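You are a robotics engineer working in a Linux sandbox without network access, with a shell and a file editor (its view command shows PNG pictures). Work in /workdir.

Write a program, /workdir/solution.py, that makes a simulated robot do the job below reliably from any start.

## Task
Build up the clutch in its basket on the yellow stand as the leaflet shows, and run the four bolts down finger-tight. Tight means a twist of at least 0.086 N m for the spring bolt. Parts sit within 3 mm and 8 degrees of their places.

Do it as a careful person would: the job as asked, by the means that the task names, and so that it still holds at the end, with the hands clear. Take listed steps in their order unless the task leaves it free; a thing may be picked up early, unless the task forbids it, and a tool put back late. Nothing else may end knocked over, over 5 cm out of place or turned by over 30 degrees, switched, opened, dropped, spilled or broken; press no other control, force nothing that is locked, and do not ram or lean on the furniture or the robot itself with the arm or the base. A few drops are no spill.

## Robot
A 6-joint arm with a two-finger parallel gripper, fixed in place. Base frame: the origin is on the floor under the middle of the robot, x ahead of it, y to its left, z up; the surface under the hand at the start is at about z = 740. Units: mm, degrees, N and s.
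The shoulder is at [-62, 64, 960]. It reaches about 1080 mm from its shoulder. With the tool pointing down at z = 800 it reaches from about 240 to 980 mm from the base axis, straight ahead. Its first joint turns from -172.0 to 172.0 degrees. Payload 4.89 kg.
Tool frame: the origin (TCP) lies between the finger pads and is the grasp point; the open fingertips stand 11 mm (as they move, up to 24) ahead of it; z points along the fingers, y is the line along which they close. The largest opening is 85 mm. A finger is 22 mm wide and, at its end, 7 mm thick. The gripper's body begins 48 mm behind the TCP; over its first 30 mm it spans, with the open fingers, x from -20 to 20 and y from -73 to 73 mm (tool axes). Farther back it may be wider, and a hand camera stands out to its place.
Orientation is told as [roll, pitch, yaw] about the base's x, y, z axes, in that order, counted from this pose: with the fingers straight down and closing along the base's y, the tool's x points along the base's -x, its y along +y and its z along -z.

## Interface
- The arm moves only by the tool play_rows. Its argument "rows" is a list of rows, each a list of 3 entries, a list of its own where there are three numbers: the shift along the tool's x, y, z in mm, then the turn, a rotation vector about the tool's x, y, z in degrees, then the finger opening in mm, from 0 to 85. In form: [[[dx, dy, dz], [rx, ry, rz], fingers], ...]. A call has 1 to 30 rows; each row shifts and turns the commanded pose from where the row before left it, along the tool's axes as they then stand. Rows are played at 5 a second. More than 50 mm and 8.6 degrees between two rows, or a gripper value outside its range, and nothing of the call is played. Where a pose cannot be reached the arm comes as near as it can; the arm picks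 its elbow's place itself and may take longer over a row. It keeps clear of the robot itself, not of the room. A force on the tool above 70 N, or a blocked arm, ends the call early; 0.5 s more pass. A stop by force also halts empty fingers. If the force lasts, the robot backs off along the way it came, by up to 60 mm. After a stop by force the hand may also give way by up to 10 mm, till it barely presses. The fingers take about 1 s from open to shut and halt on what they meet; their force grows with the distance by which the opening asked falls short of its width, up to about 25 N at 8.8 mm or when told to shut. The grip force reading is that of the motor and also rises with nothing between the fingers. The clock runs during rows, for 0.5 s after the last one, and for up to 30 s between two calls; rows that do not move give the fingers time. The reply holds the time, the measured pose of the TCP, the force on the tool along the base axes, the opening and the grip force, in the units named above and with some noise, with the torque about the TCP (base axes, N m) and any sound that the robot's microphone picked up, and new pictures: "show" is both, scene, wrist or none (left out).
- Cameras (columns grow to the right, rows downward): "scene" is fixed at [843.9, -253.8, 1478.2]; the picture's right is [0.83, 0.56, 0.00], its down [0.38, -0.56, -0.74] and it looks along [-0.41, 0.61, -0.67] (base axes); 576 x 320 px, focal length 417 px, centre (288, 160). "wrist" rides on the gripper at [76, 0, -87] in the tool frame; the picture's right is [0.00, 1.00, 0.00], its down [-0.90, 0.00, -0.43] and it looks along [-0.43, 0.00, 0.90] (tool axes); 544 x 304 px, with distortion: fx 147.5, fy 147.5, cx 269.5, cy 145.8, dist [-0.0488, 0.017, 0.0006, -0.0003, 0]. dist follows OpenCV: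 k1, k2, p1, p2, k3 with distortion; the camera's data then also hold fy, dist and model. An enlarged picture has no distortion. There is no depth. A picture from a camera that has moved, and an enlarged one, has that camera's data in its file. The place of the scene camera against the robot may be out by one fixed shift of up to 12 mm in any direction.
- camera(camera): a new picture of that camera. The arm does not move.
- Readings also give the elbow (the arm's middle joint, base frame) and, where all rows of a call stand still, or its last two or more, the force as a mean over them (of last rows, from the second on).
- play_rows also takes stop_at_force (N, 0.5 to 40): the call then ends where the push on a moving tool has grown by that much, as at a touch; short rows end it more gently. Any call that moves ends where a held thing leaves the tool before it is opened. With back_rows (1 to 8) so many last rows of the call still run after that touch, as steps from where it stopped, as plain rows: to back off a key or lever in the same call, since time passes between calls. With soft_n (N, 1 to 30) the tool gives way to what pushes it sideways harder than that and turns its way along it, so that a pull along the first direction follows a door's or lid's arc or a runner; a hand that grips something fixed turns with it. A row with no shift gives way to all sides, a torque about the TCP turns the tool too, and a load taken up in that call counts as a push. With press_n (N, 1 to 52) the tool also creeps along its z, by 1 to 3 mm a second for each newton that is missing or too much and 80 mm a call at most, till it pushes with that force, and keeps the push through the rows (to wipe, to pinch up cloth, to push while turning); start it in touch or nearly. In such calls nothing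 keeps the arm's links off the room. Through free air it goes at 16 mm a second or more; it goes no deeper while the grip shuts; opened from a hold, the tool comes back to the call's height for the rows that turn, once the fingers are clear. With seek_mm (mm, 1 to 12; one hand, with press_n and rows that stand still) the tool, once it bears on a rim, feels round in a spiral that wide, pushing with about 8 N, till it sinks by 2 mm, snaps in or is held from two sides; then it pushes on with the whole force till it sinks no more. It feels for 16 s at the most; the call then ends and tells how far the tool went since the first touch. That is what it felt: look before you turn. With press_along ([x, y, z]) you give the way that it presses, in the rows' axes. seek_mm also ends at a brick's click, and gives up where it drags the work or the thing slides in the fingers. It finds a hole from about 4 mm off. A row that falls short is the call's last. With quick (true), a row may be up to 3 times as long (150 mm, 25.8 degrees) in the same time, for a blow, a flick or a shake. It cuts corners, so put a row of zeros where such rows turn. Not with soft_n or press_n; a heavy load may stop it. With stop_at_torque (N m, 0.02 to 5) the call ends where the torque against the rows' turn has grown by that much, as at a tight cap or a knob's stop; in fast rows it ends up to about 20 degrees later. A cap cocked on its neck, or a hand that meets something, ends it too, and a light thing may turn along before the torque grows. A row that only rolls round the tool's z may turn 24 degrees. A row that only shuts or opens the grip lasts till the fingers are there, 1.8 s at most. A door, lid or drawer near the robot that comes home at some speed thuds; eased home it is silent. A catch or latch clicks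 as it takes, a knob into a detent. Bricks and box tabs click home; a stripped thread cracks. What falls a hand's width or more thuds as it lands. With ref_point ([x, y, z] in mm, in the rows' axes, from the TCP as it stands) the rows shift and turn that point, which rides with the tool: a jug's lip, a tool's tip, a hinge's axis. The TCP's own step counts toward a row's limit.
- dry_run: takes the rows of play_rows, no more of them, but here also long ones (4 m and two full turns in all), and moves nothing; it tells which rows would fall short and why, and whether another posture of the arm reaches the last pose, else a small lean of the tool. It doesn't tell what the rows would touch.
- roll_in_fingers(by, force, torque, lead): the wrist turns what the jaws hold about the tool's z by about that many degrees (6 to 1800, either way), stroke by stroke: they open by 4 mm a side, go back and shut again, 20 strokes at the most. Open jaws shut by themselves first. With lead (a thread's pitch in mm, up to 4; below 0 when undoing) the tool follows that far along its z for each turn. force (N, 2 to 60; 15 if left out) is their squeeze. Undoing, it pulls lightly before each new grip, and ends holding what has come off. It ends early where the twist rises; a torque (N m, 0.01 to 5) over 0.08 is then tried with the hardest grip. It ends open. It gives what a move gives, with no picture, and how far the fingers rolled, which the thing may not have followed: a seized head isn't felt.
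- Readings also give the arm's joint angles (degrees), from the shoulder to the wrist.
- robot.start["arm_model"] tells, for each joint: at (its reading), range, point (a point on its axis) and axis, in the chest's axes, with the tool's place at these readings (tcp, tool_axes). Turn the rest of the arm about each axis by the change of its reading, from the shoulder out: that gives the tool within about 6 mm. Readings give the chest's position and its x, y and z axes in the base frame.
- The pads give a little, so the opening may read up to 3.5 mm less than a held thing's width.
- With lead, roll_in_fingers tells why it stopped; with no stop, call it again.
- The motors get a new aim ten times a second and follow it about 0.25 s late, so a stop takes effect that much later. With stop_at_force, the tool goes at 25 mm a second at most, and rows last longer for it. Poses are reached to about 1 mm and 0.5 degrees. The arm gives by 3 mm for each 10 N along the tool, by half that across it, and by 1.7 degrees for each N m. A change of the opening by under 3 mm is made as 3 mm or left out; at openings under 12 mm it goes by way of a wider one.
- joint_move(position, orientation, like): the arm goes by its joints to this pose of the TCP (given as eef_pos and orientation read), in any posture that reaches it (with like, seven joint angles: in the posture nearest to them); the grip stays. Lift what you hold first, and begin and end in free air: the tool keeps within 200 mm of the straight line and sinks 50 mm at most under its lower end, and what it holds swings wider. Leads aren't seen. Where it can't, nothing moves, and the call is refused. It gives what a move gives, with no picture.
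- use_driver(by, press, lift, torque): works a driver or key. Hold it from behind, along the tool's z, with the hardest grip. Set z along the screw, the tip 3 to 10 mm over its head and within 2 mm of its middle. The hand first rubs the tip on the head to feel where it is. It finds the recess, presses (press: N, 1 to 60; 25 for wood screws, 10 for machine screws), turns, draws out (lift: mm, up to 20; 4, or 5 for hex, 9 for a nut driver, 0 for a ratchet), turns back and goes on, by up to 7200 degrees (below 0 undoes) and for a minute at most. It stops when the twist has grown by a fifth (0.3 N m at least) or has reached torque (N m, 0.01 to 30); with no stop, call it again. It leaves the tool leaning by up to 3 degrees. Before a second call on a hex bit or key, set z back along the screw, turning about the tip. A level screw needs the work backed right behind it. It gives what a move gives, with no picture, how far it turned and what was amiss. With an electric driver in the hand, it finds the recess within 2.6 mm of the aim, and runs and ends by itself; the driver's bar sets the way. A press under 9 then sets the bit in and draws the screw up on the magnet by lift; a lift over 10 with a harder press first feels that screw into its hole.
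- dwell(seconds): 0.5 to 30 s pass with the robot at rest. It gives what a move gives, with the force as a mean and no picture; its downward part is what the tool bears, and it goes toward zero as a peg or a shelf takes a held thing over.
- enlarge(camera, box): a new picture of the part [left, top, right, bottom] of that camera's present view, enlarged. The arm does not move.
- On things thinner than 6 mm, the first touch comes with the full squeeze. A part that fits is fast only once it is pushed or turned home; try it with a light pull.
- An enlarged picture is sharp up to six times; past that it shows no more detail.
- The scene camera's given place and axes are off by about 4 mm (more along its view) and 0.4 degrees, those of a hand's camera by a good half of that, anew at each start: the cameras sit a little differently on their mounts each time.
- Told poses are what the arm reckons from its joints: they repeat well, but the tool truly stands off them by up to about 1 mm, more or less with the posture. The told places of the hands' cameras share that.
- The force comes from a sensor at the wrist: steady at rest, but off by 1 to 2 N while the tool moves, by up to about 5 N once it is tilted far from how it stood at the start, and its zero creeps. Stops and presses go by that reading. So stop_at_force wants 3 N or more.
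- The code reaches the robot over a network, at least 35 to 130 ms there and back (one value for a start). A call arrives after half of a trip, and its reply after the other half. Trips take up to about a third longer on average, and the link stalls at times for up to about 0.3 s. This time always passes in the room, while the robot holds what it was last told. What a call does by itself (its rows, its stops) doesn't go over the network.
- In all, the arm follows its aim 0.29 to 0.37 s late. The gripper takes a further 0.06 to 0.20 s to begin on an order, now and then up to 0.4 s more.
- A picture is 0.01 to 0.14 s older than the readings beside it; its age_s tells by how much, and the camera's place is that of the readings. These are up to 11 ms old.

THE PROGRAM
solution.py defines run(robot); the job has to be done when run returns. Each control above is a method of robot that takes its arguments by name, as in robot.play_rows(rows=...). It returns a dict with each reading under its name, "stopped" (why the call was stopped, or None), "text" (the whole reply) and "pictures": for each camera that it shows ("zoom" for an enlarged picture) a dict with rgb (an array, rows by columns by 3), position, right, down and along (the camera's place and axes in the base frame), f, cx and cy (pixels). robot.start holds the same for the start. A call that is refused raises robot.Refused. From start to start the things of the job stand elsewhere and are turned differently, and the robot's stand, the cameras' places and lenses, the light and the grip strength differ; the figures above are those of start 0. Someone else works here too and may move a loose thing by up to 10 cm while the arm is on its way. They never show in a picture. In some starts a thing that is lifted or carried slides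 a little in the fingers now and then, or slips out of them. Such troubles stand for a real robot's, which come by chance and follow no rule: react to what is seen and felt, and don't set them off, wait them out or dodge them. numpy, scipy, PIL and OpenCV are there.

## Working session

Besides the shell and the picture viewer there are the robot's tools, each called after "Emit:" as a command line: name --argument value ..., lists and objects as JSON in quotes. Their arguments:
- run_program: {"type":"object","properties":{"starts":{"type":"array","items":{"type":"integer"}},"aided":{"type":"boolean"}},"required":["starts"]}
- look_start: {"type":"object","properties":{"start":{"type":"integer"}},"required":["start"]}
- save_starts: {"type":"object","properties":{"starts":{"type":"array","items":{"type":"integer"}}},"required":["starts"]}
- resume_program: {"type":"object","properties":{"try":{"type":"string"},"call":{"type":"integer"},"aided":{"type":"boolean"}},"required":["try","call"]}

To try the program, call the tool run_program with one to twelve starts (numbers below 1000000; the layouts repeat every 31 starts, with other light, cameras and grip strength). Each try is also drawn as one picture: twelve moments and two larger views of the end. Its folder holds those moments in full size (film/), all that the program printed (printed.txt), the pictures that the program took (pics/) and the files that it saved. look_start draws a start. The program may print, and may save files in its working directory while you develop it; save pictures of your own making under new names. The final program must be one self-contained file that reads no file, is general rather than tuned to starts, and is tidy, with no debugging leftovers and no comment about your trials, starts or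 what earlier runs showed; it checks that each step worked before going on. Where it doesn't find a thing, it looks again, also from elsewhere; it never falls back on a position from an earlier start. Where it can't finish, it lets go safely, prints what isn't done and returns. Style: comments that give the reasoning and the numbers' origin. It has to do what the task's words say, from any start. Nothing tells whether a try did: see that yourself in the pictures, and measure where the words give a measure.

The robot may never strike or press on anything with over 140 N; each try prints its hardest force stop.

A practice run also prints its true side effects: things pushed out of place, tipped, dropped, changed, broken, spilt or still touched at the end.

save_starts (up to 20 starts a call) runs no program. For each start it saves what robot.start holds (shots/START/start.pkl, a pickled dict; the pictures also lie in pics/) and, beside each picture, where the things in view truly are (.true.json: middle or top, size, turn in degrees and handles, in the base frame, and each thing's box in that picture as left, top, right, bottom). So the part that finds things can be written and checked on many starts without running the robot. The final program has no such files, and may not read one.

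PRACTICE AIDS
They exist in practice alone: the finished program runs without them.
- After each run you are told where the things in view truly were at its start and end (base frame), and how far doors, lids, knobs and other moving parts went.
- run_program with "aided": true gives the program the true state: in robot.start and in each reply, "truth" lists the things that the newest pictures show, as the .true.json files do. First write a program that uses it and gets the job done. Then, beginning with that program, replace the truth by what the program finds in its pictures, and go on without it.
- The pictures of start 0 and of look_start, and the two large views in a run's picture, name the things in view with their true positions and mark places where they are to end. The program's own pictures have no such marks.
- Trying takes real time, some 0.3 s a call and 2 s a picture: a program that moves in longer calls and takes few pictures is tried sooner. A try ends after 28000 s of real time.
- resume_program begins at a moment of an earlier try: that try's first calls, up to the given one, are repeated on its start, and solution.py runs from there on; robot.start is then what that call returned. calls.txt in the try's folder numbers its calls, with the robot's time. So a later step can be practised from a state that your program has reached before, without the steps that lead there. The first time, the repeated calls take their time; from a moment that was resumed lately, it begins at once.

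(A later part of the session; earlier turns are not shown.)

```bash
cd /workdir; cat src/d_job.py
```

```text
# ---------------------------------------------------------------- taking up and putting down

LEANS = (-62.0, 42.0)      # farther over, the gripper's body or the camera comes down on the bench
ROOM = 3.0                 # more room than this round the fingers is no gain
HOVER = 24.0               # from this high the camera sees past a held part to what lies under it


def turns(T, step):
    return [T @ level((0, 0, 0), yaw) for yaw in range(0, 360, step)]


def alike(T, poses, distance):
    """How many of the poses lie within that distance and 35 degrees of T."""
    return sum(np.linalg.norm((T - other)[:3, 3]) < distance
               and np.linalg.norm(spin_of(T[:3, :3].T @ other[:3, :3])) < 35 for other in poses)


def lowest_finger(R, width):
    """The height of the fingers' lowest corner over the TCP, with the tool's axes at R."""
    boxes = hand_boxes(width)
    return np.minimum(boxes[:, 0] * R[2], boxes[:, 1] * R[2]).sum(1).min()


def drop_height(grip):
    """How high over a top a thin part is let go. The fingertips, which reach below it, stay 2 mm clear,
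    since they jam if they open while they bear on something."""
    return 2.0 + max(0.0, -inverse(grip.H)[2, 3] - lowest_finger(grip.H[:3, :3].T, grip.width))


def ways_to_rest(grip):
    """[(rank, lean)]: the hand's leans at which a held small part can be set down in one of its
    rests. The last way leaves it as it lay."""
    kind, ways = grip.kind, []
    upright = np.degrees(np.arctan2(-grip.H[0, 2], -grip.H[2, 2]))
    for (rank, rest), side in product(enumerate(() if grip.rough else kind.rests), (-1, 1)):
        wanted = wrap(upright + side * rest)
        lean = float(np.clip(wanted, *LEANS))
        if abs(lean - wanted) < 3.5:
            R = pointing(0, lean)
            if lowest_finger(R, grip.width) > (carry(grip.H, kind.body) @ R[2]).min() + 0.8:
                ways.append((rank, lean))
    return ways + [(len(kind.rests), np.degrees(np.arctan2(-grip.tool[2, 0], -grip.tool[2, 2])))]


class Hand:
    def __init__(self, bench):
        self.bench, self.arm, self.eyes = bench, bench.arm, bench.eyes
        self.held = None       # the Grip in use
        self.missed = []       # tool poses that got no hold
        self.rested = []       # tool poses at which the part in turn has been set down
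        self.homes = {}        # for each kind of large part, where one was last taken up lying flat

    def inspect(self, sighting):
        kind, bench = sighting.kind, self.bench
        views = bench.close_views(sighting.spot, kind.window)
        T, share = kind.locate(views, sighting.spot, bench.ground)
        if share < kind.sure:
            bench.doubted.append(sighting)
            if kind.radius < 20 and sighting.score > 0.6 and apart(sighting.spot, bench.stand[:3, 3]) < 70:
                self.nudge(sighting.spot, sighting.spot[2] + 10)      # it is there, but half hidden
            raise Trouble("no %s is where one was seen" % kind.name)
        if bench.is_fitted(kind, T):
            bench.doubted.append(sighting)
            raise Trouble("the %s that was seen is fitted already" % kind.name)
        if isinstance(kind, Disc) and tilt_of(T) < 2.5:
            T = level(T[:3, 3], yaw_of(T))
        return T, views

    def choose_grip(self, kind, T, views):
        """The best hold with room for the hand. One that needs a change of grip counts much less."""
        bench, middle, options = self.bench, carry(T, kind.middle), []
        points = np.vstack([bench.neighbours(kind, T, views), bench.obstacles(
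            middle, lambda s: isinstance(s.kind, Turned) and apart(s.spot, middle) < kind.window - 12)])
        for grip in kind.grips(T) + kind.rough_grips(T):
            merit = grip.merit - 0.3 * self.twist(grip.tool) - 3 * alike(grip.tool, self.missed, 6)
            if not grip.for_seat:
                merit -= 4 + 5 * min(ways_to_rest(grip))[0]
            options.append((merit, grip))
        top, chosen = -np.inf, None
        for merit, grip in sorted(options, key=lambda option: -option[0]):
            if merit + ROOM <= top:
                break
            if self.arm.reaches(shifted(grip.tool, 32 * Z)):
                room = bench.clearance(grip.tool, (grip.width, grip.opening), points)
                if room > 0 and merit + min(room, ROOM) > top:
                    top, chosen = merit + min(room, ROOM), grip
        if chosen is None:
            bench.doubted.append(Sighting(kind, middle, 0.0))
            if kind is WASHER and tilt_of(T) < 10 and apart(middle, bench.stand[:3, 3]) < 40:
                self.draw_in(middle)
            elif kind.radius < 20:
                self.nudge(middle, carry(T, kind.body)[:, 2].max())
            raise Trouble("there is no room to grip the %s" % kind.name)
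        return chosen

    def twist(self, tool):
        """How far the wrist is turned from the middle of its range, in quarter turns."""
        return abs(wrap(bearing(tool[:3, 1]) - 90 - self.arm.azimuth(tool[:3, 3]))) / 90

    def pick(self, grip):
        """A last look from just above shows whether the part is still there, and takes out
        the error that the arm has in this posture."""
        arm, kind, stand = self.arm, grip.kind, self.bench.stand[:3, 3]
        up = grip.part[:3, 2] if isinstance(kind, Disc) and not grip.rough else Z
        self.missed.append(grip.tool)
        arm.opening = max(grip.opening, 40.0)
        self.bench.travel(shifted(grip.tool, 32 * up))
        middle = carry(grip.part, kind.middle)
        view = self.bench.look(middle, kind.radius + 14)
        T, share = best([kind.refit([view], grip.part @ level((0, 0, 0), roll), [2, 2, 0.1, 0.3, 0.3, 0.5])
                         for roll in kind.rolls])
        if share < 0.4:
            raise Trouble("the %s has moved" % kind.name)
        tool = shifted(grip.tool, carry(T, kind.middle) - middle)
        arm.opening = grip.opening
        arm.move_exactly(shifted(tool, 24 * up))
        touched = arm.feel(((tool[:3, 3] - arm.p) @ up - grip.beyond) * up, gently=2 * grip.beyond)
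        left = (arm.p - tool[:3, 3]) @ up
        if touched and left > 1.5:
            raise Trouble("the fingers met something on their way to the %s" % kind.name)
        grip.H = shifted(grip.H, -left * up @ tool[:3, :3])
        arm.fingers(grip.shut)
        if arm.empty or not (3 if grip.rough else grip.width - 3.5) < arm.width < grip.width + 3.5:
            arm.fingers(grip.opening)
            raise Trouble("the fingers did not close on the %s" % kind.name)
        self.missed.pop()
        self.held, grip.width, self.bench.astray = grip, arm.width, False
        if kind not in self.homes or tilt_of(grip.part) < 1 and not grip.beyond and apart(middle, stand) > 140:
            self.homes[kind] = grip.part
        arm.rise(24, step=6)

    def in_hand(self, view):
        """Takes the held part's pose from a picture, since it shifts as the fingers shut and may slide.
        It may also swing about the closing line, and a ring may sag or be squared up by leaning pads."""
        grip, arm = self.held, self.arm
        if arm.empty or abs(arm.width - grip.width) > 3.5:
            raise Trouble("the %s has slipped" % grip.kind.name)
        pads, fits = pose((tip_reach(grip.width) - 4) * Z), []
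        for swings in ([0 * Y], [4 * X, -4 * X] + [by * Y for by in (-7, 7, -14, 14, -22, 22)]):
            for turn, shift, roll in product(swings, (0, -1.5, 1.5, -3, 3, -5, 5), grip.kind.rolls):
                slid = pads @ pose(shift * X, spin(turn)) @ inverse(pads) @ grip.H @ level((0, 0, 0), roll)
                T, share = grip.kind.snap([view], arm.T @ slid, [1.5, 1.5, 0.7, 1.5, 1.5, 8])
                fits.append((T, share - 0.01 * abs(shift) - 0.012 * np.linalg.norm(turn)))
            T, share = best(fits)
            if share > 0.7:
                break
        if share < 0.45:
            raise Trouble("the %s has slid in the fingers" % grip.kind.name)
        before, grip.H = grip.H, inverse(arm.T) @ T
        if angle_between(before[:3, 2], grip.H[:3, 2]) > 6:
            raise Trouble("the %s has swung in the fingers" % grip.kind.name)

    def let_go(self, by=7.0):
        """Opens just enough and rises straight up."""
        arm, self.held = self.arm, None
        arm.fingers(arm.width + by)
        arm.rise(28)

    def resting_place(self):
        """The tool pose that sets the held small part down, with room to take it up again."""
        grip, bench, options = self.held, self.bench, []
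        kind = grip.kind
        rank, lean = min(ways_to_rest(grip), key=lambda way: (way[0], abs(way[1])))
        for spot in bench.free_spots(self.bench.stand[:3, 3]):
            points = bench.obstacles(spot)
            for yaw in range(0, 360, 30):
                T = pose(R=pointing(yaw, lean)) @ grip.H
                T = shifted(T, spot - [*carry(T, kind.middle)[:2], carry(T, kind.body)[:, 2].min()])
                tool = T @ inverse(grip.H)
                # It is taken up again by its top, and may have rolled some way by then.
                R = pointing(bearing(T[:3, 2]), -55) if tilt_of(T) > 20 else pointing(self.arm.azimuth(spot))
                again = pose(spot + 12 * Z - 30 * R[:, 2], R)
                ways = [again, again @ pose(-20 * Z), shifted(again, 35 * Z),
                        shifted(tool, 2 * Z), shifted(tool, 35 * Z)]
                room = min(bench.clearance(way, [26.0], points) for way in ways)
                options.append((min(room, 8) - max(self.twist(tool), self.twist(again)) - apart(spot, self.arm.p) / 300
                                - 4 * alike(tool, self.rested, 40), tool))
        merit, tool = max(options, key=lambda option: option[0], default=(-np.inf, None))
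        if merit < -20:
            raise Trouble("there is no free spot for the %s" % kind.name)
        self.rested.append(tool)
        return tool

    def handiest(self, poses):
        """Of these poses for the held part, the one that best suits the wrist and keeps it off the leaflet."""
        def merit(T):
            tool = T @ inverse(self.held.H)
            return min(self.bench.clearance(tool, [self.held.opening], self.bench.leaflet), 10) - self.twist(tool)
        return max(poses, key=merit)

    def set_down(self):
        """Puts a small part on a free spot and a large one back where it belongs."""
        arm, grip = self.arm, self.held
        kind = grip.kind
        if isinstance(kind, Disc) and not grip.rough:
            hover = self.handiest(turns(shifted(self.homes[kind], HOVER * Z), 45)) @ inverse(grip.H)
        else:
            hover = shifted(self.resting_place(), HOVER * Z)
        self.bench.haul(hover, grip)
        if not arm.feel(-(HOVER - 3) * Z):
            arm.feel(-9 * Z, gently=9, force=3.0)
        self.bench.loose.append(Sighting(kind, carry(arm.T @ grip.H, kind.middle), 2.0))
        self.let_go()

    def recover(self):
        """Gets the hand up and empty after a mishap."""
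        arm, bench = self.arm, self.bench
        bench.outdated = True
        arm.play([], rest=3)
        if self.held and arm.empty:
            self.held, bench.astray = None, apart(arm.p, bench.stand[:3, 3]) < 190
        if not self.held and (arm.opening == 0 or not arm.empty):
            arm.fingers(max(14, arm.width + 7))
        arm.rise(max(0.0, CRUISE - arm.p[2]), step=12)
        if self.held:
            self.set_down()

    # ---- freeing a part that has fallen where it can't be gripped or seen

    def push(self, path):
        """Comes down with the fingers shut and strokes along path, as long as that takes little force."""
        arm = self.arm
        arm.opening = 0.0
        self.missed.append(path[0])
        self.bench.travel(shifted(path[0], 30 * Z))
        if not arm.feel(-30 * Z):
            arm.play(path, stop_at_force=8)
        arm.rise(CRUISE - arm.p[2], step=12)

    def nudge(self, spot, top):
        """Pushes a small part at spot, which reaches up to top, toward the side with the most room."""
        bench, azimuth, options = self.bench, self.arm.azimuth(spot), []
        points = bench.obstacles(spot, lambda s: apart(s.spot, spot) < 12)
        around = cKDTree(points[points[:, 2] > spot[2] - 3, :2])
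        for yaw, turn, depth, back in product(range(0, 360, 30), (0, 90), (3, 6, 10), (28, 21)):
            way, R = heading(yaw), pointing(azimuth + wrap(yaw + turn - azimuth, 180))
            path = [pose([*(spot + d * way)[:2], top - depth + tip_reach(0)], R) for d in np.linspace(-back, 14, 11)]
            ahead = around.query((spot + np.outer((10, 20, 30), way))[:, :2])[0].min()
            options.append((depth + min(ahead, 12) + back / 2 - 8 * alike(path[0], self.missed, 12), path))
        for _, path in sorted(options, key=lambda option: -option[0]):
            if all(bench.clearance(T, [0.0], points) > 0 for T in path[::2]):
                self.push(path)
                bench.doubted = []
                return

    def draw_in(self, spot):
        """A washer that lies flat against the basket's wall leaves the hand no room. The fingertips
        press on its face, either side of its hole, and draw it up to the shaft, 29 mm from the axis."""
        arm, centre = self.arm, self.bench.stand[:3, 3]
        azimuth, inward = arm.azimuth(spot), heading(bearing(centre - spot))
        R = pointing(azimuth + wrap(bearing(inward) - azimuth, 180))
        arm.opening = 23.0
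        self.bench.travel(pose(spot + 5 * inward + (tip_reach(23) + 32) * Z, R))      # 5 mm in, to clear the wall
        if arm.feel(-35 * Z, gently=10):
            start = shifted(arm.T, -1.5 * Z)      # a push of 5 N
            way = np.linspace(0, apart(spot, centre) - 28, 8)
            arm.play([start] + [shifted(start, by * inward) for by in way], stop_at_force=20)
            self.bench.doubted = []
        arm.rise(40, step=12)

    def sweep(self):
        """Brass can't be told from the yellow stand, nor the pin from the dark gear. This wipes
        round the basket, over the gear and then over the stand's screws, to push off what lies there."""
        bench, centre = self.bench, self.bench.stand[:3, 3]
        points, azimuth = bench.obstacles(centre, lambda s: True), self.arm.azimuth(centre)
        for (radius, z), side in product(((74, GEAR_TOP + 4), (84, STAND_TOP + 7)), (1, -1)):
            path = [pose(centre + side * radius * heading(yaw) + (z + tip_reach(0)) * Z, pointing(yaw))
                    for yaw in azimuth + np.arange(-100, 101, 3)]
            if all(bench.clearance(T, [0.0], points) > 0 for T in path[::3]):
                self.push(path)

    # ---- fitting

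    def aim(self, goals, height, mark, window):
        """Brings the held part that high over one of the goals and returns the goal as a picture
        from there shows it. mark = (pose, edges) of what the part is to go on. Goals and mark
        are given in the stand's frame."""
        grip, bench = self.held, self.bench
        for _ in range(2):
            hover = self.handiest([shifted(bench.stand @ goal, height * Z) for goal in goals])
            goal = inverse(bench.stand) @ shifted(hover, -height * Z)
            bench.haul(hover @ inverse(grip.H), grip)
            view = self.eyes.look(carry(bench.stand @ goal, 0.7 * height * Z), window)
            self.in_hand(view)
            T, share = fit([view], mark[1], bench.stand @ mark[0], [1.5, 1.5, 0.01, 0.01, 0.01, 0.3], (3, 1.5, 0.6))
            if share > 0.35:
                return T @ inverse(mark[0]) @ goal
            bench.follow_stand()
        raise Trouble("the %s's place can't be made out" % grip.kind.name)

    def insert(self, goals, entry, mark, window, slack=4.0, beyond=4.0, seek=0.0):
        """Lowers the held part to a goal, whose guide it meets entry mm higher up. Where it
        stops over slack mm short, it feels round for the guide, up to seek mm to the sides."""
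        arm, grip = self.arm, self.held
        for _ in range(2):
            tool = self.aim(goals, entry + HOVER, mark, window) @ inverse(grip.H)
            arm.move_exactly(shifted(tool, (entry + 8) * Z))
            arm.feel((tool[2, 3] - beyond - arm.p[2]) * Z, gently=beyond + 6)
            if seek and arm.p[2] - tool[2, 3] > slack:
                arm.seek(seek)
            if arm.p[2] - tool[2, 3] <= slack and arm.width > grip.width - 3.5 and not arm.empty:
                return
            arm.rise(tool[2, 3] + entry + 8 - arm.p[2], step=5)
        raise Trouble("the %s does not go on" % grip.kind.name)

    def steer(self, T, seat):
        """Slides and turns a ring at T, which has caught on the basket's rim or the hub's ribs, into
        line with its seat. The open fingertips press on its face, one of them on its high side."""
        arm = self.arm
        azimuth = arm.azimuth(T[:3, 3])
        yaw = azimuth + (wrap(bearing(T[:3, 2]) + 90 - azimuth, 180) if tilt_of(T) > 1 else 0)
        arm.opening = 83.0      # 1 mm outside the ribs
        self.bench.travel(pose(T[:3, 3] + (tip_reach(83) + 32) * Z, pointing(yaw)))
        arm.feel(-34 * Z, gently=10)
        # 1.5 mm deeper is a push of 5 N. The hand stays at that height, so as not to follow the ring in.
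        turn, start = wrap(yaw_of(seat) - yaw_of(T), 45), arm.p - 1.5 * Z
        way = [(t, t * turn) for t in np.linspace(0, 1, 12)]
        way += [(1, turn + 3 * np.sin(i * np.pi / 6)) for i in range(13)]      # a wiggle, for the tabs to drop in
        arm.play([pose(start + t * (seat - T)[:3, 3] * [1, 1, 0], pointing(yaw + by)) for t, by in way],
                 stop_at_force=20)
        arm.rise(40, step=12)


# ---------------------------------------------------------------- the job
# Poses in the clutch are given in the stand's frame.

STAND_MARK = (np.eye(4), STAND_EDGES)
TRIES = 12      # for each step


class Job:
    def __init__(self, robot):
        self.arm = Arm(robot)
        self.eyes = Eyes(self.arm)
        self.bench = Bench(self.arm, self.eyes)
        self.hand = Hand(self.bench)
        self.hub = self.plate = None      # their poses, once fitted
        self.steered = 0                  # how often the ring in turn has been found caught
        self.searches = 0                 # how often in a row the part in turn has been sought in vain
        self.bolt_in_post = False

    def steps(self):
        """In the leaflet's order."""
        steps = [("find the stand", self.bench.find_stand), ("find the parts", self.bench.survey),
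                 ("fit the thrust washer", self.fit_washer), ("fit the hub", self.fit_hub)]
        height = FLOOR + WASHER.height + HUB.face
        for kind in (FRICTION, STEEL, FRICTION, STEEL, FRICTION):
            steps.append(("fit a " + kind.name, partial(self.fit_ring, kind, height)))
            height += kind.height
        steps += [("fit the pressure plate", partial(self.fit_plate, height)),
                  ("find the small parts", self.bench.survey)]
        steps += [("fit a spring", partial(self.fit_spring, post)) for post in range(4)]
        steps += [("fit a bolt and run it down", partial(self.fit_bolt, post)) for post in (0, 2, 1, 3)]
        return steps + [("fit the lifter pin", self.fit_pin)]

    def at_post(self, post, z):
        """A pose on that post's axis, z over the hub's underside, with x along the posts' circle."""
        return self.hub @ level(POSTS[post] + z * Z, bearing(POSTS[post]) + 90)

    def find(self, kind):
        """The pose of a loose part of that kind, and views of it. Where the bench keeps
        failing to show one, the clutch is searched too, and then the stand is swept."""
        if self.searches % 5 == 4 and kind in (WASHER, BOLT, PIN):
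            self.hand.sweep()
        self.bench.astray |= self.searches > 1
        self.searches += 1
        found = self.hand.inspect(self.bench.next_sighting(kind))
        self.searches = 0
        return found

    def fetch(self, kind, seat):
        """Takes up such a part so that it can be fitted; tells whether that is still needed, since one
        that has slipped may have fallen into place. A part that lies badly is first set down better
        on a free spot; a bolt that stands on its head needs that twice."""
        hand, seat = self.hand, self.bench.stand @ seat
        for _ in range(5):
            T, views = self.find(kind)
            off = carry(T, kind.middle) - carry(seat, kind.middle)
            tilt = min(tilt_of(T), 180 - tilt_of(T)) if kind is SPRING else tilt_of(T)
            if np.hypot(*off[:2]) < 3 and abs(off[2]) < PLAY and tilt < 10:
                return False
            if isinstance(kind, Ring) and np.hypot(*off[:2]) < 8 and tilt < 15:
                self.steered += 1
                if self.steered % 3:      # every third time it is taken out and put in anew
                    hand.steer(T, seat)
                    return False
            hand.pick(hand.choose_grip(kind, T, views))
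            if hand.held.for_seat:
                return True
            hand.set_down()
        raise Trouble("the %s does not come to lie well" % kind.name)

    def look_in(self, kind, seat):
        """Two views of a part's seat."""
        bench, views = self.bench, []
        point = carry(bench.stand @ seat, kind.height / 2 * Z)
        for turn in (-45, 45):
            yaw = self.arm.azimuth(point) + turn
            self.arm.opening = 85.0
            bench.travel(bench.camera_at(np.append(point[:2], EYE_LEVEL + 10) - 45 * heading(yaw), yaw))
            views.append(bench.look(point, kind.radius + 16))
        return views

    def seen_on(self, kind, seat, views, deeper=0.0):
        """The part's pose, if the views show it on its seat or up to deeper mm under that."""
        stand = self.bench.stand
        T, share = best([kind.refit(views, stand @ seat @ level(z * Z, roll), [2, 2, 2, 1, 1, 6])
                         for z in np.arange(-deeper, 6.1, 3) for roll in kind.rolls])
        T = inverse(stand) @ T
        off = (T - seat)[:3, 3]
        self.bench.astray = share < 0.5 or np.hypot(*off[:2]) > 8 or not -deeper - PLAY < off[2] < PLAY
        if self.bench.astray:
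            raise Trouble("the %s is not seen in its place" % kind.name)
        return T

    def confirm(self, kind, seat, views=None):
        """Books the part as fitted if it is seen on its seat, and returns its pose."""
        T = self.seen_on(kind, seat, views or self.look_in(kind, seat))
        T, self.steered, self.hand.rested = level([*T[:2, 3], seat[2, 3]], yaw_of(T)), 0, []
        self.bench.fitted.append((kind, T))
        return T

    def fit_washer(self):
        seat = pose(FLOOR * Z)
        if self.fetch(WASHER, seat):
            # If it catches on the shaft's shoulder, it finds its own way down once it is free.
            drop = drop_height(self.hand.held)
            entry = SHAFT_TOP - FLOOR - drop
            self.hand.insert(turns(shifted(seat, drop * Z), 45), entry, STAND_MARK, 100, slack=entry - 2, beyond=0.0)
            self.hand.let_go()
        self.confirm(WASHER, seat)

    def fit_hub(self):
        seat = pose((FLOOR + WASHER.height) * Z)
        if self.fetch(HUB, seat):
            self.hand.insert(turns(seat, 90), RIM - seat[2, 3], STAND_MARK, 100, seek=3)
            self.hand.let_go(9)
        self.hub = self.confirm(HUB, seat)

    def fit_ring(self, kind, height):
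        """The fingers don't fit between hub and basket with a ring in them, so it is let go just over
        them, in line with the basket's slots (friction) or the hub's ribs (steel), and slides home."""
        hand = self.hand
        guide, top = (np.eye(4), self.hub[2, 3] + DRUM_TOP) if kind is FRICTION else (self.hub, RIM)
        seat = level([*guide[:2, 3], height], yaw_of(guide))
        if self.fetch(kind, seat):
            # Turned so that the inner finger comes between two posts.
            turn = -45 * round(bearing(hand.held.H[1, :3]) / 45)
            goal = seat @ level((top + drop_height(hand.held) - height) * Z, turn)
            hand.insert(turns(goal, 90), 4, STAND_MARK, 100, slack=2.5, beyond=0.0)
            hand.let_go(6)
        self.confirm(kind, seat)

    def fit_plate(self, height):
        seat = level([*self.hub[:2, 3], height], yaw_of(self.hub))
        if self.fetch(PLATE, seat):
            self.hand.insert(turns(seat, 90), self.hub[2, 3] + POST_TOP - height, STAND_MARK, 100, seek=3)
            self.hand.let_go()
        views, stand = self.look_in(PLATE, seat), self.bench.stand
        self.plate = self.confirm(PLATE, seat, views)
        # The hub has some play on its shaft, and the posts may have shifted under the plate.
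        posts, _ = fit(views, POST_EDGES, stand @ self.hub, [1, 1, 0.01, 0.01, 0.01, 2], (2, 1, 0.5))
        self.hub = inverse(stand) @ posts

    def post_mark(self, post):
        return self.at_post(post, POST_TOP), np.vstack([arc(3.15, 0, 24), arc(4.5, 0, 24)])

    def fit_spring(self, post):
        seat = self.at_post(post, 25)      # on the pressure plate
        if self.fetch(SPRING, seat):
            self.hand.insert(turns(seat, 180), POST_TOP - 25, self.post_mark(post), 32, slack=6, seek=3)
            self.hand.let_go()
        self.confirm(SPRING, seat)

    def fit_bolt(self, post):
        """A bolt sinks 6 mm into its post, and six turns of its 1 mm thread bring it home."""
        loose, tight = (self.at_post(post, POST_TOP - depth) for depth in (6, 12))
        if not self.bolt_in_post and self.fetch(BOLT, loose):
            self.hand.insert(turns(loose, 180), 6, self.post_mark(post), 32, slack=3, seek=3)
            self.hand.let_go()
        self.bolt_in_post = False
        bolt = self.seen_on(BOLT, loose, self.look_in(BOLT, loose), deeper=6.0)
        self.bolt_in_post = True
        self.run_down(self.bench.stand @ level([*loose[:2, 3], min(bolt[2, 3], loose[2, 3])], yaw_of(bolt)))
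        self.confirm(BOLT, tight)
        self.bolt_in_post = False

    def run_down(self, bolt):
        """Rolls the bolt by its head, with the fingertips 2 mm over its flange, to 1.5 times the twist asked
        for. The hand turns about the told TCP, so that is what goes on the bolt's axis."""
        arm = self.arm
        spot = carry(bolt, (18.5 + tip_reach(12)) * Z)
        azimuth = arm.azimuth(spot)
        tool = pose(spot, pointing(azimuth + wrap(yaw_of(bolt) - 90 - azimuth, 60))) @ arm.pads
        arm.opening = 22.0
        self.bench.travel(shifted(tool, 24 * Z))
        arm.move_exactly(shifted(tool, 14 * Z))
        arm.feel(-14 * Z)
        tight = False
        for _ in range(5):      # a call ends after a minute, with two and a half turns done
            reply = arm.read(arm.robot.roll_in_fingers(by=1800, force=15, torque=0.13, lead=1.0))
            arm.aim, arm.opening = arm.T, arm.width
            tight = "rose to the torque" in (reply["stopped"] or "")
            if tight:
                break
        arm.rise(28)
        if not tight:
            raise Trouble("the bolt does not get tight")

    def fit_pin(self):
        seat = shifted(self.plate, 10 * Z)
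        if self.fetch(PIN, seat):
            # The fingers pass between the bolts' heads but not their flanges, so the pin drops its last 8 mm.
            self.hand.insert(turns(shifted(seat, 8 * Z), 90), 4, (self.plate, BOSS_EDGES), 32,
                             slack=2.5, beyond=0.0, seek=3)
            self.hand.let_go(4)
        self.confirm(PIN, seat)

    def attempt(self, step):
        """Tries a step until it has worked; returns the last trouble if it never does."""
        trouble = None
        for tries in range(TRIES):
            try:
                if trouble:
                    print("Trying again: %s." % trouble)
                    self.hand.recover()
                if tries % 3 == 2 and self.bench.boards:
                    self.bench.follow_stand()
                return step()
            except Exception as error:      # also a refused call, or a fit that had nothing to go by
                trouble = error
        return trouble

    def run(self):
        steps = self.steps()
        for i, (_, step) in enumerate(steps):
            trouble = self.attempt(step)
            if trouble:
                print("Stopped: %s. Not done: %s." % (trouble, ", ".join(name for name, _ in steps[i:])))
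                self.attempt(self.hand.recover)
                break
        self.attempt(partial(self.arm.rise, 60, 25))


def run(robot):
    Job(robot).run()
```

```bash
cd /workdir; cat dev/x_pinch.py; cat dev/x_drop.py; cat dev/faults.py; cat dev/build.py
```

```text
def run(robot):
    robot=Spy(robot); job=load_state(zlib.decompress(base64.b64decode(RESUME[1])), robot)
    arm, bench, hand=job.arm, job.bench, job.hand
    arm.read(robot.start); arm.aim=arm.T
    T, views=hand.inspect(Sighting(WASHER, np.array(SPOT), 1.0))
    T=level(T[:3,3], 0); floor=T[2,3]=bench.ground(T[:3,3][None])[0]
    res={}
    for n in range(N):
        name=VARS[n % len(VARS)]
        try:
            grip=hand.choose_grip(WASHER, T, views); arm.opening=max(grip.opening, 40)
            bench.travel(shifted(grip.tool, 32*Z))
            view=bench.look(T[:3,3], 36)
            T2, share=best([WASHER.refit([view], shifted(T, d), [3,3,0.1,0.3,0.3,0.5]) for d in (0*X, 4*X, -4*X, 4*Y, -4*Y)])
            if share < 0.5:
                T, views=hand.inspect(Sighting(WASHER, T[:3,3], 1.0)); say('relocated', show(T)); continue
            tool=shifted(grip.tool, (T2-T)[:3,3]); T=level([*T2[:2,3], floor], 0)
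            arm.move_exactly(shifted(tool, 12*Z))
            t=arm.feel((tool[2,3]-arm.p[2]-2.5-(2 if 'deep' in name else 0))*Z, gently=7 if 'deep' in name else 5); z0=arm.p[2]; f0=arm.force[2]
            if 'load' in name: arm.play([shifted(arm.aim, -1.5*Z)])
            if 'ease' in name: arm.play([shifted(arm.aim, 0.6*Z)])
            f1=arm.force[2]; ok='held'
            try:
                if 'step' in name: arm.fingers(39.3)
                arm.fingers(36.2 if 'light' in name else 0 if 'full' in name else 34.5)
                z1, f2, w1=arm.p[2], arm.force[2], arm.width
                if not 36.8 < arm.width < 39: ok='missed'
                else:
                    arm.rise(24, step=6); arm.move(shifted(arm.aim, 10*Z)); arm.move(shifted(arm.aim, -10*Z))
                    if not 36.8 < arm.width < 39: ok='lost'
                    else: arm.move(shifted(arm.aim, -21.5*Z), step=8)
            except Trouble as e: ok='left'; z1, f2, w1=arm.p[2], arm.force[2], arm.width
            say('TRY', name, ok, 'touch', t, 'z %.1f -> %.1f' % (z0-floor, z1-floor), 'f', f0, f1, f2, 'w', w1, 'aside', grip.H[0,3].round())
            res.setdefault(name, []).append(ok)
            for _ in range(2):
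                try:
                    arm.play([shifted(arm.aim, 1.5*Z)] if ok!='held' else []); arm.fingers(43); arm.rise(30); break
                except Trouble: pass
        except Trouble as e:
            try: arm.rise(20)
            except Trouble: pass
            T, views=hand.inspect(Sighting(WASHER, T[:3,3], 1.0))
    for k, v in res.items(): print(k, v.count('held'), 'of', len(v), v)
SPOT=[549, 621, 742.]; N=56
VARS=['base', 'deep', 'deep light', 'deep step light', 'deep load', 'deep load step light', 'deep ease step light']

SALT=5; EVERY=1; STEPS=(2,); WAY=False
# ---- fault injection (development only)
FAULTS=globals().get('FAULTS', {})
class F: done=set(); rng=None
def plan():
    if F.rng is None: F.rng=np.random.default_rng(Dbg.seed+SALT)
    i=Dbg.step
    if i in F.done or (i+Dbg.seed+SALT) % EVERY or i not in STEPS: return False
    F.done.add(i); return True
def drop(hand):
    arm=hand.arm; arm.fingers(arm.width+14); arm.fingers(0)
    raise Trouble('the part slipped out of the fingers (injected)')
_aim=Hand.aim
def aim(self, goals, height, mark, window):
    T=_aim(self, goals, height, mark, window)
    if not plan(): return T
    kind=self.held.kind; r=F.rng; mode=r.choice(['drop','drop','aside','yaw'] if isinstance(kind, Ring) else ['aside'])
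    say('FAULT', kind.name, mode)
    if mode=='yaw':
        e=r.choice([-1,1])*r.uniform(3,14); d=r.normal(0,0.8,3)*[1,1,0]; say('  by', round(e,1), d)
        return shifted(T, d)@level((0,0,0), e)
    if mode=='aside':
        d=heading(r.uniform(0,360))*r.uniform(6,60); say('  by', d)
        self.arm.move(shifted(self.arm.aim, d+6*Z))
    drop(self)
Hand.aim=aim
_attempt=Job.attempt
def attempt(self, step):
    t=_attempt(self, step)
    if t and Dbg.step > 10:
        say('GAVE UP', t); print('GAVE UP', Dbg.step, t); _attempt(self, self.hand.recover); self.bench.astray=self.bolt_in_post=False
        return None
    return t
Job.attempt=attempt
_print=print
def print(*a, **k):
    if not str(a[0]).startswith('Trying'): _print(*a, **k)
WAY=globals().get('WAY', False)
if WAY:
    Hand.aim=_aim
    _haul=Bench.haul
    def haul(self, goal, grip):
        if not plan(): return _haul(self, goal, grip)
        arm=self.arm; play=arm.play
        def cut(path, rest=1, **k):
            del arm.play
            n=int(F.rng.uniform(0, 0.85)*len(path)); play(path[:n], rest=0) if n else None
            say('FAULT way', grip.kind.name, n, 'of', len(path), arm.p.round())
            was=arm.opening; arm.opening=min(85, arm.width+14)
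            try: play(path[n:n+2], rest=1)
            except Trouble: pass
            arm.fingers(was)
            raise Trouble('the part slipped out of the fingers (injected)')
        arm.play=cut
        return _haul(self, goal, grip)
    Bench.haul=haul
SHIFT=globals().get('SHIFT', ())
_fetch=Job.fetch
def fetch(self, kind, seat):
    r=_fetch(self, kind, seat)
    if r and Dbg.step in SHIFT and ('s',Dbg.step) not in F.done:
        F.done.add(('s',Dbg.step)); g=np.random.default_rng(Dbg.seed+Dbg.step); d=heading(g.uniform(0,360))*g.uniform(4,25); y=g.uniform(-6,6)
        self.bench.stand=shifted(self.bench.stand,d)@level((0,0,0),y); say('FAULT stand', d.round(), round(y,1))
    return r
Job.fetch=fetch
_plan=plan
def plan():
    F.n=getattr(F,'n',0)
    if F.n<3: F.done.discard(2)
    r=_plan(); F.n+=r; return r
_fing=Arm.fingers
def fingers(self,o):
    f0=self.force; r=_fing(self,o)
    if 30<o<36: say('   shut', f0, '->', self.force, r)
    return r
Arm.fingers=fingers
wrapm(Hand, 'draw_in', lambda s, r, spot: say(' DREW from', spot.round(1), 'r %.1f' % apart(spot, s.bench.stand[:3,3])))
TRIES=12
# ---- fault injection (development only)
FAULTS=globals().get('FAULTS', {})
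class F: done=set(); rng=None
def plan():
    if F.rng is None: F.rng=np.random.default_rng(Dbg.seed+SALT)
    i=Dbg.step
    if i in F.done or (i+Dbg.seed+SALT) % EVERY or i not in STEPS: return False
    F.done.add(i); return True
def drop(hand):
    arm=hand.arm; arm.fingers(arm.width+14); arm.fingers(0)
    raise Trouble('the part slipped out of the fingers (injected)')
_aim=Hand.aim
def aim(self, goals, height, mark, window):
    T=_aim(self, goals, height, mark, window)
    if not plan(): return T
    kind=self.held.kind; r=F.rng; mode=r.choice(['drop','drop','aside','yaw'] if isinstance(kind, Ring) else ['aside'])
    say('FAULT', kind.name, mode)
    if mode=='yaw':
        e=r.choice([-1,1])*r.uniform(3,14); d=r.normal(0,0.8,3)*[1,1,0]; say('  by', round(e,1), d)
        return shifted(T, d)@level((0,0,0), e)
    if mode=='aside':
        d=heading(r.uniform(0,360))*r.uniform(6,60); say('  by', d)
        self.arm.move(shifted(self.arm.aim, d+6*Z))
    drop(self)
Hand.aim=aim
_attempt=Job.attempt
def attempt(self, step):
    t=_attempt(self, step)
    if t and Dbg.step > 10:
        say('GAVE UP', t); print('GAVE UP', Dbg.step, t); _attempt(self, self.hand.recover); self.bench.astray=self.bolt_in_post=False
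        return None
    return t
Job.attempt=attempt
_print=print
def print(*a, **k):
    if not str(a[0]).startswith('Trying'): _print(*a, **k)
WAY=globals().get('WAY', False)
if WAY:
    Hand.aim=_aim
    _haul=Bench.haul
    def haul(self, goal, grip):
        if not plan(): return _haul(self, goal, grip)
        arm=self.arm; play=arm.play
        def cut(path, rest=1, **k):
            del arm.play
            n=int(F.rng.uniform(0, 0.85)*len(path)); play(path[:n], rest=0) if n else None
            say('FAULT way', grip.kind.name, n, 'of', len(path), arm.p.round())
            was=arm.opening; arm.opening=min(85, arm.width+14)
            try: play(path[n:n+2], rest=1)
            except Trouble: pass
            arm.fingers(was)
            raise Trouble('the part slipped out of the fingers (injected)')
        arm.play=cut
        return _haul(self, goal, grip)
    Bench.haul=haul
SHIFT=globals().get('SHIFT', ())
_fetch=Job.fetch
def fetch(self, kind, seat):
    r=_fetch(self, kind, seat)
    if r and Dbg.step in SHIFT and ('s',Dbg.step) not in F.done:
        F.done.add(('s',Dbg.step)); g=np.random.default_rng(Dbg.seed+Dbg.step); d=heading(g.uniform(0,360))*g.uniform(4,25); y=g.uniform(-6,6)
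        self.bench.stand=shifted(self.bench.stand,d)@level((0,0,0),y); say('FAULT stand', d.round(), round(y,1))
    return r
Job.fetch=fetch
#!/usr/bin/env python3
# build.py [final] | [last=N] [resume=run:step] [extra=file]
import sys,glob,pickle,base64,zlib
a=dict(x.split('=') if '=' in x else (x,1) for x in sys.argv[1:])
s=''.join(open(f).read() for f in sorted(glob.glob('/workdir/src/*.py')))
if 'final' not in a:
    s+=open('/workdir/dev/wrap.py').read(); R=None
    if 'resume' in a:
        run,step=a['resume'].split(':'); d=sorted(glob.glob('/workdir/runs/%s*'%run))[-1]
        b=pickle.load(open(d+'/log.pkl','rb'))['states'][int(step)]
        R=(int(step),base64.b64encode(zlib.compress(b)).decode()); print(d,'call',pickle.loads(b)['calls'])
    s+='LAST=%s\nRESUME=%r\n'%(a.get('last',99),R)
    if 'extra' in a: s+=open(a['extra']).read()
open('/workdir/solution.py','w').write(s); compile(s,'s','exec'); print(len(s))
```

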